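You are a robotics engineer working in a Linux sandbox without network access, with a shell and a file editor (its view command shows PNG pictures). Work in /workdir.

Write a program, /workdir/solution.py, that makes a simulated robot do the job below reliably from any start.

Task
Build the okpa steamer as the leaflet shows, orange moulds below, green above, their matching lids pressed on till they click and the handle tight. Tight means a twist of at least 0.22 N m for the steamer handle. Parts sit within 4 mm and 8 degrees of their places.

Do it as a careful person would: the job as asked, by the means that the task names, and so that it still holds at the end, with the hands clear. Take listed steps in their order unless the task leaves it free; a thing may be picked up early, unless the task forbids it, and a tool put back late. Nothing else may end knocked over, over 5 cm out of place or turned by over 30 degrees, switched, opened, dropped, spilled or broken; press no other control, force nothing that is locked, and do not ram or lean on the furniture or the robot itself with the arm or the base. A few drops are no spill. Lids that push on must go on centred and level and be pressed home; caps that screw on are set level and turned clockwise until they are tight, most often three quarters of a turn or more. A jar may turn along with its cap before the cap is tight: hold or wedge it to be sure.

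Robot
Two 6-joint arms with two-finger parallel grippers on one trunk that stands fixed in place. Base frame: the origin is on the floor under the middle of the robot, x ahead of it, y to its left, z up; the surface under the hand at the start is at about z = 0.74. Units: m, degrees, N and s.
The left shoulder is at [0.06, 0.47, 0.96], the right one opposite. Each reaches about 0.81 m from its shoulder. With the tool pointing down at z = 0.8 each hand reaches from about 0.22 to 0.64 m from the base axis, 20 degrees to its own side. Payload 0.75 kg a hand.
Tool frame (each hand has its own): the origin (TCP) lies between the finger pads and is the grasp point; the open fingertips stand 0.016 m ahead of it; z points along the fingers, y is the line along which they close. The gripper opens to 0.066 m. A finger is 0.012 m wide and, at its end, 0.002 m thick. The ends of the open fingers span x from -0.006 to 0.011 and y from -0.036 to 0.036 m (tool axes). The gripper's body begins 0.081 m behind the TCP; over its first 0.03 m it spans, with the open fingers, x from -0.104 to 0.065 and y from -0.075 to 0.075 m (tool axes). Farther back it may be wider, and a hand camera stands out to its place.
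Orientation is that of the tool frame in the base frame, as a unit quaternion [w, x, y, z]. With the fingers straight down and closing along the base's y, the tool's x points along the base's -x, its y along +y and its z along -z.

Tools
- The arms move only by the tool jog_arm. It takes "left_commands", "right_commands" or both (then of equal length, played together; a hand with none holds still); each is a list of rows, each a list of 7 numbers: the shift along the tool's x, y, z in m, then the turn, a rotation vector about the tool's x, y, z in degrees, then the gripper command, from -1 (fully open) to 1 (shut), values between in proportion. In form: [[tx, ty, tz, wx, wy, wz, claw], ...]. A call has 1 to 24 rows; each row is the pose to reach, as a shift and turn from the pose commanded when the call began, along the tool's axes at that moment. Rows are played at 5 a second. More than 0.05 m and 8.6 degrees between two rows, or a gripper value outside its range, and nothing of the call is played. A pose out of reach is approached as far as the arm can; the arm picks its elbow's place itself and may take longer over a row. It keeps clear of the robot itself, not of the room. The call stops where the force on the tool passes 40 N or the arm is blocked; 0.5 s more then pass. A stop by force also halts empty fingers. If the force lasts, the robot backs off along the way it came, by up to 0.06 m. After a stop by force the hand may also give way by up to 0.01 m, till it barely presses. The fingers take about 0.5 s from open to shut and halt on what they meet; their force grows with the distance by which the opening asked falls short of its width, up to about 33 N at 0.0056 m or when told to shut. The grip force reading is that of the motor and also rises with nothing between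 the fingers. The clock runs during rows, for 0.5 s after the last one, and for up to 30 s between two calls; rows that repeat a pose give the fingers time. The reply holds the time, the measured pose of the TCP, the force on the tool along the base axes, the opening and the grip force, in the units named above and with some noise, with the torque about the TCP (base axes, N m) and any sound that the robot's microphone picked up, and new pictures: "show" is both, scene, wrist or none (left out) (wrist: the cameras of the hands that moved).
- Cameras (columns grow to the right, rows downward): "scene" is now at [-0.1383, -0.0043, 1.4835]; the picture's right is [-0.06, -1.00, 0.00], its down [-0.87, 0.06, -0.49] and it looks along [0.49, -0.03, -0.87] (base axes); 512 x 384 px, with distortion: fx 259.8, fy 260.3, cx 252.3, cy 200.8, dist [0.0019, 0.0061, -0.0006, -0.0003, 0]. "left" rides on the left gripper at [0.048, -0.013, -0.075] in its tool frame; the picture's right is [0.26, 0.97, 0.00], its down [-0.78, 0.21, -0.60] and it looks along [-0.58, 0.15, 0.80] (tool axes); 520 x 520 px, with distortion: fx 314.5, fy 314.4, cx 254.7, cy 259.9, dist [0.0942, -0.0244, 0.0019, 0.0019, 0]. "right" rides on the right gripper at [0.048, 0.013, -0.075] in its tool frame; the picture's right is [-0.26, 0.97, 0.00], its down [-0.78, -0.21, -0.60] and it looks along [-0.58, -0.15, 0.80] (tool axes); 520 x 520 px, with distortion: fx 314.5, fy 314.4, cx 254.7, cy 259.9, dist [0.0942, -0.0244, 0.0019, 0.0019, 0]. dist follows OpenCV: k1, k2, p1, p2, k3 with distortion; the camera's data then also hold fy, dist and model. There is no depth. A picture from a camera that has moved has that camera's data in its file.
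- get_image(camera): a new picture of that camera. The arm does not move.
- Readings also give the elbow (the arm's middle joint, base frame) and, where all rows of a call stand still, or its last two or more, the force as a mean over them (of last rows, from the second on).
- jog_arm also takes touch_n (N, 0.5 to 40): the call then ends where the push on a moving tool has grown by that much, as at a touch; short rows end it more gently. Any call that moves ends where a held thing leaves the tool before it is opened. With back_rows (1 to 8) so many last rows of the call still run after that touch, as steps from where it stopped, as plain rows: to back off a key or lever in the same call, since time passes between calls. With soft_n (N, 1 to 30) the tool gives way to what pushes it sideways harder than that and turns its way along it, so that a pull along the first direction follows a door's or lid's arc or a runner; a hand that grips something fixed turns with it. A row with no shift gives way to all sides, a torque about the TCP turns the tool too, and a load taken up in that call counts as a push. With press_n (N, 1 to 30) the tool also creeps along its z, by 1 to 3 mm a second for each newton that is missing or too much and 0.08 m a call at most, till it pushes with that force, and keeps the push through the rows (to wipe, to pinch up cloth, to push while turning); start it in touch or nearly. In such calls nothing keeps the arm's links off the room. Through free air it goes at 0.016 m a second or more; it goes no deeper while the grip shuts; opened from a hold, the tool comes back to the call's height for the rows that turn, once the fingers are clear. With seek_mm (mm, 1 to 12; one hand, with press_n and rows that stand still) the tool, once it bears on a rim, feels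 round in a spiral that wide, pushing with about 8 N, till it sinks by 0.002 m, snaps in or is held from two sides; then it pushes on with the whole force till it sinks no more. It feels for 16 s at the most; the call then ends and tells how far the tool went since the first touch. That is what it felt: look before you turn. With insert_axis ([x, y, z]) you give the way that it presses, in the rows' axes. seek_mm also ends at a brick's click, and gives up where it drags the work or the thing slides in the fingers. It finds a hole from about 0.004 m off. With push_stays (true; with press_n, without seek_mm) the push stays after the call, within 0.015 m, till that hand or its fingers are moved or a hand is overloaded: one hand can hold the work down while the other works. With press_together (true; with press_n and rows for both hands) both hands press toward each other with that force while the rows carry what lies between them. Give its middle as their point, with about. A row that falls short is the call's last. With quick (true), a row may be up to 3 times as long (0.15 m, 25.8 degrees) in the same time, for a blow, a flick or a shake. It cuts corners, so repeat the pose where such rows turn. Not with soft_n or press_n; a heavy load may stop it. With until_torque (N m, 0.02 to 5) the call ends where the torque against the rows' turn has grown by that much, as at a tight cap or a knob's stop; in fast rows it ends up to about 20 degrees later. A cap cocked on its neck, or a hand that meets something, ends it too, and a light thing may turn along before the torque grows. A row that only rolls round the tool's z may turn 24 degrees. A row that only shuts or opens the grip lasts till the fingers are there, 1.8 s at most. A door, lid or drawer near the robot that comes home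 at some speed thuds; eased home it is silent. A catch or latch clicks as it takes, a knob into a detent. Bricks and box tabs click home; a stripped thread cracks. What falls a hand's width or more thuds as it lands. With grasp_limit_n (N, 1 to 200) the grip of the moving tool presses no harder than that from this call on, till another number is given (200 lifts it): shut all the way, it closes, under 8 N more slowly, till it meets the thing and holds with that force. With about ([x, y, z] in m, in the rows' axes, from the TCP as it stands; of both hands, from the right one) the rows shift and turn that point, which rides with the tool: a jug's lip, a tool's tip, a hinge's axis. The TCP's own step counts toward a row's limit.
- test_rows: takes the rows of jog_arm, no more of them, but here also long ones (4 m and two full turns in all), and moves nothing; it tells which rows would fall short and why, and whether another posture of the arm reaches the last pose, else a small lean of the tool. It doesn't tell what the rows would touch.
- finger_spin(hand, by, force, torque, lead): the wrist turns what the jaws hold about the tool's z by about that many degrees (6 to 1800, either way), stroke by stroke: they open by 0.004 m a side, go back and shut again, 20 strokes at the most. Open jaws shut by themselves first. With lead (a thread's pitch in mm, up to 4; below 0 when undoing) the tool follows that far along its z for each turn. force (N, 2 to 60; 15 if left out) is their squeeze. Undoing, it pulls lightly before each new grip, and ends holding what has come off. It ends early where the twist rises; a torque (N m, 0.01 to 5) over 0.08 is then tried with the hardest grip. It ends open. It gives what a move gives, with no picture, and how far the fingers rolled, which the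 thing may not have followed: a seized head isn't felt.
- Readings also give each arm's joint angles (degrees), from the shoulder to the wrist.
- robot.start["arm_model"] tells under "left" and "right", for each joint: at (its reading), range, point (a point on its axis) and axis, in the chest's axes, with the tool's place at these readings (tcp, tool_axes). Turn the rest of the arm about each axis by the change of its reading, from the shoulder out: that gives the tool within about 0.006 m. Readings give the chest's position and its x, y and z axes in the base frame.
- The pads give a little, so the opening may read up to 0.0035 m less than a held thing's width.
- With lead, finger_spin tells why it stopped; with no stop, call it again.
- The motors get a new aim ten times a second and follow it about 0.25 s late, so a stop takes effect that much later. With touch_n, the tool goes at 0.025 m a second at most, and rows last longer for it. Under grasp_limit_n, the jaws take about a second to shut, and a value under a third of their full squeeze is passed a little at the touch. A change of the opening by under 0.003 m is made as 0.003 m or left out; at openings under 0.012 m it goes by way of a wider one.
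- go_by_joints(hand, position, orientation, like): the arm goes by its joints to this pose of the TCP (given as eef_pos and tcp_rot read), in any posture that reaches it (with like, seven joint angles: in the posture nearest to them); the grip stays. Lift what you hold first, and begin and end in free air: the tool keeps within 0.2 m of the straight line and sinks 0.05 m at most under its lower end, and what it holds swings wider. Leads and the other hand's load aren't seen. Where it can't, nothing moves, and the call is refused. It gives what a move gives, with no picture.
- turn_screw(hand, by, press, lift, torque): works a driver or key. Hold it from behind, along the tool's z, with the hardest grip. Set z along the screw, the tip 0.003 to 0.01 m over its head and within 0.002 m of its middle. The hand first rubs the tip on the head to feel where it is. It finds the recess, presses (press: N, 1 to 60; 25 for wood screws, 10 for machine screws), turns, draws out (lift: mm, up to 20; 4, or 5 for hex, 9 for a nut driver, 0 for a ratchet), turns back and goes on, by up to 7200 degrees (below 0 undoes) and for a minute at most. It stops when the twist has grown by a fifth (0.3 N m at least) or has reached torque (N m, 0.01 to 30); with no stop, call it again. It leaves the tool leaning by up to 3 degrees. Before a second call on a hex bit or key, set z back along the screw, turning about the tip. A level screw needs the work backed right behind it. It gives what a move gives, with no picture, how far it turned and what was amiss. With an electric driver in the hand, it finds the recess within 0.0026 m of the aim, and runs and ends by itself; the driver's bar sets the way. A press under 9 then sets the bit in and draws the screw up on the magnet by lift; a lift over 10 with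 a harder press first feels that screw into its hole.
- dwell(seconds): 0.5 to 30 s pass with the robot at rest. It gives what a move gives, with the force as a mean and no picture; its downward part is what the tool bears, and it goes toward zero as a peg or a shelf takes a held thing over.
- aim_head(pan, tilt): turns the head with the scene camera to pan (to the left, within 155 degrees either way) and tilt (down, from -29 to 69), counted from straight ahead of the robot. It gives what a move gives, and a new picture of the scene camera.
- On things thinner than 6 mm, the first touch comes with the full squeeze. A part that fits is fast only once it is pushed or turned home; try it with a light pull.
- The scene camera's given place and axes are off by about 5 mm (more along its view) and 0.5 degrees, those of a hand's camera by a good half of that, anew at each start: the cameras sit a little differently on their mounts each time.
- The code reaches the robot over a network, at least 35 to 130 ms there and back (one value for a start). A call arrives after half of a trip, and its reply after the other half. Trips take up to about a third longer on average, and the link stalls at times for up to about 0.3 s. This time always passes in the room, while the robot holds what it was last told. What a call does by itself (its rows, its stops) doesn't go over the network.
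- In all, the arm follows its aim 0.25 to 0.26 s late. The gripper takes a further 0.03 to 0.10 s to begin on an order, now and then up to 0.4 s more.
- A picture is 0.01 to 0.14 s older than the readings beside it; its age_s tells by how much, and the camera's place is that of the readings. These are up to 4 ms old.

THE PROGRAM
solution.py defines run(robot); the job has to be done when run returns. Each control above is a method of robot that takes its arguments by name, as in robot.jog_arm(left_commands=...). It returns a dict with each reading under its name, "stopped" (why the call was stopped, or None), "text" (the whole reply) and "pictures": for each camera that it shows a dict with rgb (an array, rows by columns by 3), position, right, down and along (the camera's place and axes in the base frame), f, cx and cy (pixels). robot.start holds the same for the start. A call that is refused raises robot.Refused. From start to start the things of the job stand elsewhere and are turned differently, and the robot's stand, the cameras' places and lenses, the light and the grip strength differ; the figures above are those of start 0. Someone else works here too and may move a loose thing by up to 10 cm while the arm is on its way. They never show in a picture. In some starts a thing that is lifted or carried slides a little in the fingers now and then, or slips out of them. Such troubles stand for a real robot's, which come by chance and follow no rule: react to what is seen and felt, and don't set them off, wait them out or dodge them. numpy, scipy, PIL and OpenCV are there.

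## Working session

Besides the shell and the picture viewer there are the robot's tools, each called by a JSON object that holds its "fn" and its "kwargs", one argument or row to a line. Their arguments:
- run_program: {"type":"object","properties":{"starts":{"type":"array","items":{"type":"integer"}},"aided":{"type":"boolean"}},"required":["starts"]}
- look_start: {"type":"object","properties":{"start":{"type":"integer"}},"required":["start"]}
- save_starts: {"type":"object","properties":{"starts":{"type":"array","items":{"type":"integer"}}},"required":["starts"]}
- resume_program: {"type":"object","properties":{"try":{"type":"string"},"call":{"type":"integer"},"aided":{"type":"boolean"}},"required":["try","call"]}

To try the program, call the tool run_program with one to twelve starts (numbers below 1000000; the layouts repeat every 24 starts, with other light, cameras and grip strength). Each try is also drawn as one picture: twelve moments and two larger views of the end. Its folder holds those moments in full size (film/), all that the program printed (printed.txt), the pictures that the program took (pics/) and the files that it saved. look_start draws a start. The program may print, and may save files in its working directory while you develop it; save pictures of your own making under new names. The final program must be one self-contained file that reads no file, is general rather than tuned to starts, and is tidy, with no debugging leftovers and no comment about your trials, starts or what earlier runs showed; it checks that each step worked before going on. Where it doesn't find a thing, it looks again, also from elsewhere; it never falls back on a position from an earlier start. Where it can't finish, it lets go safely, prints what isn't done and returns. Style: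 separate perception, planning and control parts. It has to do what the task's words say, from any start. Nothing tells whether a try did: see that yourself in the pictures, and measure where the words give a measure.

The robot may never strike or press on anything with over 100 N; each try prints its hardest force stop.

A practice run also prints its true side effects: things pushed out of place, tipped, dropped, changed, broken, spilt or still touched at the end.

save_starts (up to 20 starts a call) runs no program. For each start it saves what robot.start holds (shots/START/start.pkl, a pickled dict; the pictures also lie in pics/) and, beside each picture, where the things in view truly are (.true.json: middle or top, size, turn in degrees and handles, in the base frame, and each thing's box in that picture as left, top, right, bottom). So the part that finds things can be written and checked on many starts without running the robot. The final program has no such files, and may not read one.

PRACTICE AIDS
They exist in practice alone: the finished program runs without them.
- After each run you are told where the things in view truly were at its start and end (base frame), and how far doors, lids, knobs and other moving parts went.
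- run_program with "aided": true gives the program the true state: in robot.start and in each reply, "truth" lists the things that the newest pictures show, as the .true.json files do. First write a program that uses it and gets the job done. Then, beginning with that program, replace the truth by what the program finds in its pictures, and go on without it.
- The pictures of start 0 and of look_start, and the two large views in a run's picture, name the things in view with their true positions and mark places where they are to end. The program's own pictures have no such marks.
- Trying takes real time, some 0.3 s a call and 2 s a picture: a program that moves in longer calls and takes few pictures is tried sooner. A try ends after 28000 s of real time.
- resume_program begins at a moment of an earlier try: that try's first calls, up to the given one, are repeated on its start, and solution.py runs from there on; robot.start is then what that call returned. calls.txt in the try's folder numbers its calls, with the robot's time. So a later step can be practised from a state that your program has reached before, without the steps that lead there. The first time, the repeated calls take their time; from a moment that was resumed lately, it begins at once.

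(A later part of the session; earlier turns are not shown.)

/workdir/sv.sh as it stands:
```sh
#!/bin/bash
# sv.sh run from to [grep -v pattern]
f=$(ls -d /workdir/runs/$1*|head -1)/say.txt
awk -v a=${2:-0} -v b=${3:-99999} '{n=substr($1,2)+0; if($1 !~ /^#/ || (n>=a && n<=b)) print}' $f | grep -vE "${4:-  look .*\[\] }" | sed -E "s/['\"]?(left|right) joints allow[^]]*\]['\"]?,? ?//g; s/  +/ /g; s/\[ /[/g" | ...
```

{"fn": "resume_program", "kwargs": {
  "try": "012_start144",
  "call": 210,
  "aided": true
}}

```text
start 144: the program ran to its end; ended at 884 s after 199 calls; force stops 0; side effects: none; picture: runs/015_start144/film.png
truly, at the start (base frame, m): steamer foot middle [0.456, -0.049, 0.815], turned -93.0 degrees; steamer tier middle [0.504, 0.328, 0.761], turned -169.0 degrees; orange mould middle [0.285, 0.379, 0.773], turned -35.0 degrees; orange mould middle [0.318, 0.26, 0.773], turned -177.0 degrees; orange mould middle [0.285, 0.151, 0.773], turned 104.0 degrees; steamer tier middle [0.49, -0.473, 0.761], turned -4.0 degrees; green mould middle [0.336, -0.443, 0.773], turned -91.0 degrees; green mould middle [0.279, -0.354, 0.773], turned 153.0 degrees; green mould middle [0.474, -0.206, 0.773], turned -160.0 degrees; spacer tube middle [0.596, 0.038, 0.765], turned 160.0 degrees; orange lid middle [0.59, 0.137, 0.761], turned -173.0 degrees; orange lid middle [0.484, 0.145, 0.761], turned -92.0 degrees; orange lid middle [0.398, 0.104, 0.758], turned -21.0 degrees; green lid middle [0.293, -0.122, 0.752], turned -126.0 degrees; green lid middle [0.288, 0.02, 0.752], turned 66.0 degrees; green lid middle [0.661, -0.206, 0.752], turned -21.0 degrees
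truly, at the end (base frame, m): steamer foot middle [0.464, -0.043, 0.815], turned -97.0 degrees; steamer tier middle [0.465, -0.042, 0.786], turned 41.0 degrees; orange mould middle [0.285, 0.379, 0.773], turned -35.0 degrees; orange mould middle [0.318, 0.26, 0.773], turned -177.0 degrees; orange mould middle [0.445, -0.099, 0.779], turned 55.0 degrees; steamer tier middle [0.465, -0.042, 0.861], turned 41.0 degrees; green mould middle [0.336, -0.443, 0.773], turned -91.0 degrees; green mould middle [0.279, -0.354, 0.773], turned 153.0 degrees; green mould middle [0.474, -0.206, 0.773], turned -160.0 degrees; spacer tube middle [0.465, -0.043, 0.824], turned 147.0 degrees; orange lid middle [0.59, 0.137, 0.761], turned -173.0 degrees; orange lid middle [0.484, 0.145, 0.761], turned -92.0 degrees; orange lid middle [0.445, -0.099, 0.809], turned -33.0 degrees; green lid middle [0.293, -0.122, 0.752], turned -126.0 degrees; green lid middle [0.288, 0.02, 0.752], turned 66.0 degrees; green lid middle [0.661, -0.206, 0.752], turned -21.0 degrees
EXC Setback('the hand cannot go straight to where it should')
calls 200 real 812 cpu 20
```

```bash
cd /workdir && W=135 ./sv.sh 015 0 999 | head -120
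```

```text
#0 start [0. -0.6 20.6 -0. 0. -0. ]
#2 look ['l', 'r'] [('orange lid', 0)] 6
#2 entry [0.3 0.1 19.3 -0.1 0. -0. ] [0.6 2.4 19.2 -1. 0. -0. ]
#8 entry [0.2 -0.9 19.6 -0.3 0.1 0. ] [0.5 -0.7 19.9 -0.5 0.1 -0. ]
#13 entry [0.3 0.1 20.6 0.1 0. 0. ] [0.2 0.1 20.8 0.1 0. 0. ]
#15 dip [0. 0.] [0.3 -0.6 15.1] [0.4 -0.7 14.9]
#19 dip [-0.4 0.4] [0.2 -0.2 15. ] [0.6 -0.1 15. ]
#24 dip [-0.8 0.4] [-0.4 -0.5 15.1] [0. -0.3 14.9]
#29 dip [-0.8 0.8] [-0.8 1.6 14.3] [-1.8 2. 8.7]
#29 feel True
#30 push [-2.9 1.5 6.1 -0.5 0.5 0. ] []
#31 push [-2.8 1.6 5.9 -0.5 0.5 0. ] []
#32 look ['l', 'r'] [('orange lid', 0)] 6
#32 seen [-2.3 1.9 6. -0.7 0.4 0. ]
#36 released [-1.4 1.7 5.9 -1.3 -0. -0. ]
#36 stroke 0.7392642170748355 14.999999999999998 106.44492145295872 -13.555078547041271 right
#43 turn 13 e5 0.19 tz -0.10 Mz 0.14 [13.0, 11.9, 3.9] [-0.6 0.1 -1. 0.1 0. 0.1] []
#44 turn 27 e5 0.05 tz -0.09 Mz 0.12 [12.7, 11.8, 3.0] [-0.7 0.2 -1. 0. 0.1 0.1] []
#45 turn 40 e5 0.05 tz -0.08 Mz 0.16 [12.0, 9.8, 3.8] [-0.7 0.2 -1. -0.1 0.1 0.1] []
#46 turn 53 e5 -0.01 tz -0.15 Mz 0.15 [11.9, 11.7, 3.3] [-0.8 0.1 -1. 0.2 -0. -0. ] []
#47 turn 67 e5 -0.23 tz -0.05 Mz 0.1 [-9.5, -11.4, 1.1] [-0.6 0.4 -1.3 -0.3 0.4 -0.2] []
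#48 turn 80 e5 0.09 tz -0.06 Mz 0.07 [0.2, 0.2, 5.5] [-0.7 0.4 -1.3 0. 0.1 0.1] []
#49 turn 93 e5 -0.01 tz -0.11 Mz 0.14 [-5.1, -6.2, 2.3] [-0.9 0. -1.2 0.1 -0.1 0.1] []
#50 turn 107 e5 -0.23 tz -0.06 Mz 0.15 [-9.1, -12.6, 0.9] [-0.8 0.3 -1.3 0.1 0.1 -0.1] []
#51 turn 120 e5 0.06 tz 0.02 Mz 0.14 [-10.2, -14.5, -1.1] [-0.7 0.5 -1.3 0. 0.4 -0. ] []
#54 stroke end z 139.4 yaw t1 -105.7 t2 135.1 [459.93 -50.8 ] [('foot', -93.0), ('tier', 46.0), ('tier', 46.0)]
#60 turn 133 e5 0.14 tz 0.03 Mz 0.1 [13.0, 10.8, 4.3] [-1.5 -0.6 -1.3 -0.1 0. 0.1] []
#61 turn 147 e5 0.42 tz -0.18 Mz 0.16 [11.0, 10.0, 3.1] [-1.1 -0.3 -1.3 0. 0.2 0.4] []
#62 turn 160 e5 0.26 tz -0.10 Mz 0.16 [11.4, 10.1, 4.9] [-1.1 -0.4 -1.3 -0. 0.1 0.2] []
#63 turn 173 e5 -0.19 tz -0.05 Mz 0.12 [5.4, 4.9, 0.2] [-0.8 -0.4 -1.3 -0.3 0.3 -0.1] []
#64 turn 187 e5 0.02 tz -0.05 Mz 0.13 [-8.3, -10.6, 0.0] [-0.4 -0.7 -1.5 -0.2 0.3 -0.1] []
#65 turn 200 e5 0.29 tz -0.10 Mz 0.12 [-3.3, -6.6, 3.7] [-0.3 -1. -1.6 -0.1 0.3 0.1] []
#66 turn 213 e5 -0.01 tz 0.00 Mz 0.12 [-8.5, -10.1, -0.3] [-0.3 -1.1 -1.5 -0.1 0.3 -0.1] []
#67 turn 227 e5 0.12 tz -0.01 Mz 0.14 [-10.0, -13.5, 0.3] [-0.1 -0.8 -1.8 -0.1 0.2 0. ] []
#68 turn 240 e5 -0.07 tz 0.01 Mz 0.15 [-9.9, -14.8, 0.0] [0.3 -0.9 -1.6 -0. 0.2 -0.1] []
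#71 stroke end z 138.9 yaw t1 -106.2 t2 134.6 [460.31 -50.56] [('foot', -93.0), ('tier', 45.0), ('tier', 45.0)]
#77 turn 253 e5 -0.08 tz -0.20 Mz 0.15 [10.2, 9.8, 3.7] [-1.1 0.9 -0.6 -0.2 0.2 0.1] []
#78 turn 267 e5 -0.00 tz -0.06 Mz 0.17 [12.1, 11.0, 3.8] [-0.8 0.9 -0.5 0.1 0. 0.1] []
#79 turn 280 e5 0.14 tz -0.11 Mz 0.13 [10.6, 8.6, 2.5] [-0.4 0.7 -0.6 0.1 -0. 0.2] []
#80 turn 293 e5 -0.22 tz -0.07 Mz 0.13 [12.1, 12.4, 3.1] [-0.2 0.4 -0.5 0.1 -0.2 -0.2] []
#81 turn 307 e5 0.18 tz -0.08 Mz 0.11 [-9.1, -10.2, 0.9] [0.3 0.2 -1. -0. -0.1 0.2] []
#82 turn 320 e5 -0.31 tz -0.05 Mz 0.12 [-8.9, -11.0, 1.7] [0.6 -0. -1.1 -0.1 0.1 -0.3] []
#83 turn 333 e5 -0.13 tz -0.06 Mz 0.14 [-8.4, -10.3, 1.2] [0.7 -0.8 -0.9 -0. 0.1 -0.2] []
#84 turn 347 e5 -0.03 tz 0.03 Mz 0.13 [-9.5, -14.2, 0.2] [0.9 -0.9 -0.9 -0.1 0.3 -0.3] []
#85 turn 360 e5 -0.17 tz 0.01 Mz 0.16 [-10.0, -13.7, 0.1] [1.1 -1.5 -1. -0.1 0.4 -0.5] []
#88 stroke end z 138.5 yaw t1 -106.3 t2 134.6 [460.74 -50.52] [('foot', -93.0), ('tier', 45.0), ('tier', 45.0)]
#95 turn 373 e5 -0.17 tz -0.06 Mz 0.12 [11.5, 9.7, 5.0] [-1.8 1.4 0.3 -0.1 -0. 0.1] []
#96 turn 387 e5 0.29 tz -0.11 Mz 0.13 [12.4, 10.6, 3.5] [-1.6 1.1 0.3 0.2 0. 0.4] []
#97 turn 400 e5 0.14 tz -0.15 Mz 0.16 [8.1, 8.5, 3.2] [-1.1 1.3 0.4 -0.1 0.1 0.3] []
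#98 turn 413 e5 0.40 tz -0.14 Mz 0.12 [11.0, 11.0, 5.3] [-0.9 0.9 0.4 0.1 0. 0.4] []
#99 turn 427 e5 0.15 tz -0.07 Mz 0.12 [-8.7, -10.4, 0.3] [-0.5 0.8 0.2 -0. 0.1 0.2] []
#100 turn 440 e5 0.04 tz -0.06 Mz 0.14 [-10.1, -11.5, 1.4] [-0.4 0.8 0.1 -0.1 0.2 0. ] []
#101 turn 453 e5 -0.03 tz -0.03 Mz 0.13 [-10.3, -12.7, 2.6] [-0.1 0.7 0.1 -0. 0.1 -0. ] []
#102 turn 467 e5 -0.39 tz -0.09 Mz 0.14 [-8.4, -11.8, 1.8] [-0.1 0. 0.1 0.1 -0.1 -0.3] []
#103 turn 480 e5 -0.35 tz -0.01 Mz 0.15 [-12.1, -14.3, 2.1] [0.2 -0.1 0.1 -0. -0.1 -0.3] []
#106 stroke end z 138.0 yaw t1 -108.2 t2 132.9 [461.12 -49.45] [('foot', -94.0), ('tier', 44.0), ('tier', 44.0)]
#110 turn 493 e5 0.34 tz -0.15 Mz 0.15 [12.8, 11.1, 3.9] [-1.2 1.9 -0.4 -0.1 0.1 0.6] []
#111 turn 507 e5 0.27 tz -0.06 Mz 0.14 [13.1, 11.8, 4.7] [-0.8 1.8 -0.4 0.3 -0.2 0.3] []
#112 turn 520 e5 0.35 tz -0.13 Mz 0.18 [13.7, 12.9, 3.4] [-0.6 1.2 -0.5 0.4 -0.4 0.3] []
#113 turn 533 e5 0.03 tz -0.13 Mz 0.13 [10.8, 10.6, 2.6] [-0.2 0.9 -0.6 0.4 -0.4 0.1] []
#114 turn 547 e5 0.13 tz -0.13 Mz 0.13 [-9.5, -11.4, 1.0] [0.6 0.6 -0.7 0. 0. 0.1] []
#115 turn 560 e5 0.01 tz -0.03 Mz 0.13 [-7.4, -10.9, -0.2] [0.7 0.3 -0.7 -0. -0. -0. ] []
#116 turn 573 e5 -0.23 tz -0.06 Mz 0.16 [-8.1, -11.0, 0.6] [0.8 -0.1 -0.7 0. -0.1 -0.2] []
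#117 turn 587 e5 -0.18 tz -0.00 Mz 0.15 [-10.4, -14.1, 1.4] [1. -0.2 -0.8 -0.1 -0. -0.3] []
#118 turn 600 e5 0.07 tz -0.01 Mz 0.15 [-10.2, -14.2, 0.8] [0.9 -1. -1. -0.2 0.1 -0.1] []
#121 look ['l', 'r'] [('orange mould', 0)] 6
#121 stroke end z 137.7 yaw t1 -107.9 t2 133.0 [462.17 -48.66] [('foot', -95.0), ('tier', 43.0), ('tier', 43.0)]
#125 turn 613 e5 0.17 tz -0.15 Mz 0.16 [13.8, 12.4, 3.8] [0.6 1.6 -1.4 0.2 -0.1 0.2] []
#126 turn 627 e5 0.11 tz -0.11 Mz 0.16 [13.2, 12.1, 2.2] [0.4 0.9 -1.3 0.2 -0.2 0.1] []
#127 turn 640 e5 0.21 tz -0.09 Mz 0.12 [12.6, 11.0, 3.9] [0.7 0.6 -1.3 0.3 -0.3 0.1] []
#128 turn 653 e5 0.21 tz -0.09 Mz 0.11 [7.9, 8.6, 1.3] [0.9 0.5 -1.4 0. -0.2 0.2] []
#129 turn 667 e5 -0.02 tz -0.07 Mz 0.1 [-8.7, -10.2, 0.9] [1.2 0.4 -1.7 -0. -0.2 -0. ] []
#130 turn 680 e5 0.00 tz -0.20 Mz 0.15 [5.3, 4.2, 9.3] [1.6 0.2 -1.8 -0.1 -0.1 -0.1] []
#131 turn 693 e5 0.31 tz -0.12 Mz 0.13 [-9.7, -12.2, 1.2] [0.4 -1. -1.4 -0.1 0.1 0.2] []
#132 turn 707 e5 0.34 tz -0.09 Mz 0.16 [-10.9, -13.9, 0.7] [0.7 -1. -1.6 -0.2 0.4 0.1] []
#133 turn 720 e5 0.17 tz -0.10 Mz 0.14 [-9.9, -14.0, 0.6] [0.6 -1.2 -1.6 -0.1 -0. 0.2] []
#136 stroke end z 137.3 yaw t1 -106.4 t2 134.2 [462.37 -48.7 ] [('foot', -95.0), ('tier', 43.0), ('tier', 44.0)]
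#140 turn 733 e5 0.02 tz -0.03 Mz 0.16 [14.5, 13.1, 3.0] [0.1 1.9 -1.1 0.1 0.1 0.2] []
#141 turn 747 e5 0.29 tz -0.12 Mz 0.16 [13.8, 12.4, 3.3] [0.5 1. -1.1 0.2 -0.1 0.2] []
#142 turn 760 e5 -0.18 tz -0.09 Mz 0.14 [13.9, 12.9, 3.0] [1. 1. -1.1 0.2 -0.1 -0.2] []
#143 turn 773 e5 -0.22 tz -0.06 Mz 0.15 [13.2, 12.4, 3.5] [1.1 -0.2 -0.9 0.2 -0.3 -0.3] []
#144 turn 787 e5 -0.11 tz -0.10 Mz 0.13 [-7.8, -11.1, 0.0] [1.7 -0.4 -1.1 -0.1 0.2 -0.3] []
#145 turn 800 e5 0.10 tz -0.12 Mz 0.13 [-7.5, -9.4, -0.1] [1.9 -1.2 -1.2 -0. 0.1 -0.2] []
#146 turn 813 e5 0.01 tz -0.04 Mz 0.17 [-10.4, -14.4, 0.2] [2.2 -1. -1.2 -0.2 0.2 -0.3] []
#147 turn 827 e5 0.04 tz 0.02 Mz 0.13 [-11.2, -15.3, 0.1] [2.1 -1.5 -1.5 -0.2 0.4 -0.4] []
#148 turn 840 e5 0.03 tz -0.04 Mz 0.16 [-10.7, -13.9, 0.9] [2.4 -1.9 -1.5 -0.1 0. -0.3] []
#151 stroke end z 136.9 yaw t1 -108.5 t2 132.0 [464.14 -48.95] [('foot', -96.0), ('tier', 42.0), ('tier', 42.0)]
#156 turn 853 e5 -0.01 tz -0.07 Mz 0.15 [12.7, 12.5, 4.5] [0. 0.9 0.2 -0. 0. 0.1] []
#157 turn 867 e5 -0.14 tz -0.07 Mz 0.15 [12.9, 12.7, 4.4] [0.2 0.8 0.2 0.1 -0. -0.1] []
#158 turn 880 e5 0.13 tz -0.09 Mz 0.15 [14.0, 12.5, 2.9] [0.5 0.8 0.2 0.1 -0.1 0.1] []
#159 turn 893 e5 0.12 tz -0.02 Mz 0.08 [11.3, 11.3, 3.7] [0.9 0.7 0.2 0.1 -0. 0.1] []
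#160 turn 907 e5 0.04 tz -0.04 Mz 0.1 [-9.1, -9.9, 1.1] [1.1 0.4 0. 0.1 -0.1 -0. ] []
#161 turn 920 e5 0.51 tz -0.13 Mz 0.17 [-9.1, -11.1, 0.6] [1.2 0. -0.2 0. 0.1 0.3] []
#162 turn 933 e5 0.22 tz -0.05 Mz 0.09 [-8.4, -11.4, 1.5] [1.2 -0.3 -0.2 0. -0.1 0.1] []
#163 turn 947 e5 0.18 tz 0.01 Mz 0.11 [-8.8, -13.2, 0.1] [1.6 -0.5 -0.4 0. 0.1 -0. ] []
#164 turn 960 e5 0.03 tz -0.08 Mz 0.17 [-8.9, -13.3, -0.6] [1.6 -0.9 -0.3 0. -0. -0.1] []
#167 stroke end z 136.4 yaw t1 -109.4 t2 131.1 [465.69 -48.6 ] [('foot', -96.0), ('tier', 42.0), ('tier', 42.0)]
#173 turn 973 e5 0.32 tz -0.05 Mz 0.16 [12.7, 10.6, 5.4] [-1. 0.2 -0.6 -0. 0. 0.4] []
#174 turn 987 e5 0.25 tz -0.06 Mz 0.14 [11.6, 10.5, 4.5] [-1. 0.1 -0.6 0.2 -0.1 0.2] []
#175 turn 1000 e5 0.55 tz -0.17 Mz 0.16 [11.1, 10.7, 3.7] [-0.8 0.3 -0.6 -0.2 0. 0.6] []
#176 turn 1013 e5 0.58 tz -0.16 Mz 0.12 [5.9, 5.9, 1.0] [-0.7 0.4 -0.6 -0.3 0.1 0.6] []
#177 turn 1027 e5 0.35 tz -0.13 Mz 0.12 [-8.7, -10.6, 1.6] [-0.9 0.5 -0.8 -0.2 0.1 0.4] []
#178 turn 1040 e5 0.64 tz -0.16 Mz 0.15 [-10.6, -11.7, 0.9] [-0.8 0.5 -0.9 -0.1 -0. 0.7] []
#179 turn 1053 e5 0.52 tz -0.16 Mz 0.16 [-11.7, -13.0, 1.7] [-0.6 0.4 -1.1 -0.1 0.2 0.5] []
#180 turn 1067 e5 0.38 tz -0.16 Mz 0.14 [-6.5, -8.1, 2.8] [-0.7 0.4 -1. -0.1 0.1 0.5] []
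#181 turn 1080 e5 0.22 tz -0.05 Mz 0.11 [-12.0, -15.1, 0.0] [-0.5 0.5 -1. -0. 0.4 0.1] []
#184 stroke end z 136.0 yaw t1 -109.9 t2 130.6 [466.25 -47.48] [('foot', -97.0), ('tier', 41.0), ('tier', 41.0)]
#188 turn 1093 e5 0.35 tz -0.17 Mz 0.15 [13.1, 10.8, 4.0] [-1. 1. -0.8 0.1 0. 0.4] []
#189 turn 1107 e5 0.20 tz -0.12 Mz 0.15 [12.0, 10.3, 4.5] [-0.6 1. -0.8 -0. 0. 0.3] []
#190 turn 1120 e5 0.44 tz -0.14 Mz 0.15 [11.6, 11.0, 3.6] [-0.3 0.8 -0.9 0.1 0.1 0.4] []
#191 turn 1133 e5 0.00 tz -0.07 Mz 0.11 [3.5, 2.8, 0.7] [-0.1 0.6 -1. -0. -0. 0.1] []
#192 turn 1147 e5 0.56 tz -0.17 Mz 0.15 [-11.2, -12.8, 1.5] [0.3 0.4 -1.2 -0. 0.1 0.5] []
#193 turn 1160 e5 0.07 tz -0.01 Mz 0.11 [-10.9, -12.8, 1.4] [0.7 0.3 -1.4 -0.2 0.2 -0. ] []
#194 turn 1173 e5 -0.04 tz -0.03 Mz 0.15 [-10.4, -13.2, 1.0] [0.7 -0.1 -1.4 -0.1 0.1 -0.1] []
#195 turn 1187 e5 0.07 tz -0.02 Mz 0.15 [-10.9, -13.7, 0.8] [0.7 -0.3 -1.3 -0.1 0.3 -0.2] []
#196 turn 1200 e5 0.10 tz 0.02 Mz 0.14 [-10.6, -14.1, -0.4] [0.6 -0.5 -1.3 -0.1 0.1 -0. ] []
#199 stroke end z 135.6 yaw t1 -110.1 t2 130.4 [466.58 -46.7 ] [('foot', -97.0), ('tier', 41.0), ('tier', 41.0)]
#199 Traceback (most recent call last):
 File "solution.py", line 1900, in run
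 try: _main(_L)
```

```bash
cd /workdir; ls; wc -l src/*.py
```

```text
build.py
dev.py
devwrap.py
exp
lib.py
log.pkl
mkstate.py
old
pics
runs
sh.py
shots
solution.py
src
start0
sv.sh
t1.py
t10.py
t11.py
t12.py
t13.py
t14.py
t15.py
t16.py
t2.py
t3.py
t4.py
t5.py
t6.py
t7.py
t8.py
t9.py
tmp
  336 src/10_geometry.py
  205 src/20_vision.py
  380 src/30_world.py
  121 src/40_planning.py
  213 src/50_transfer.py
  176 src/60_control.py
  305 src/70_skills.py
   88 src/80_job.py
 1824 total
```

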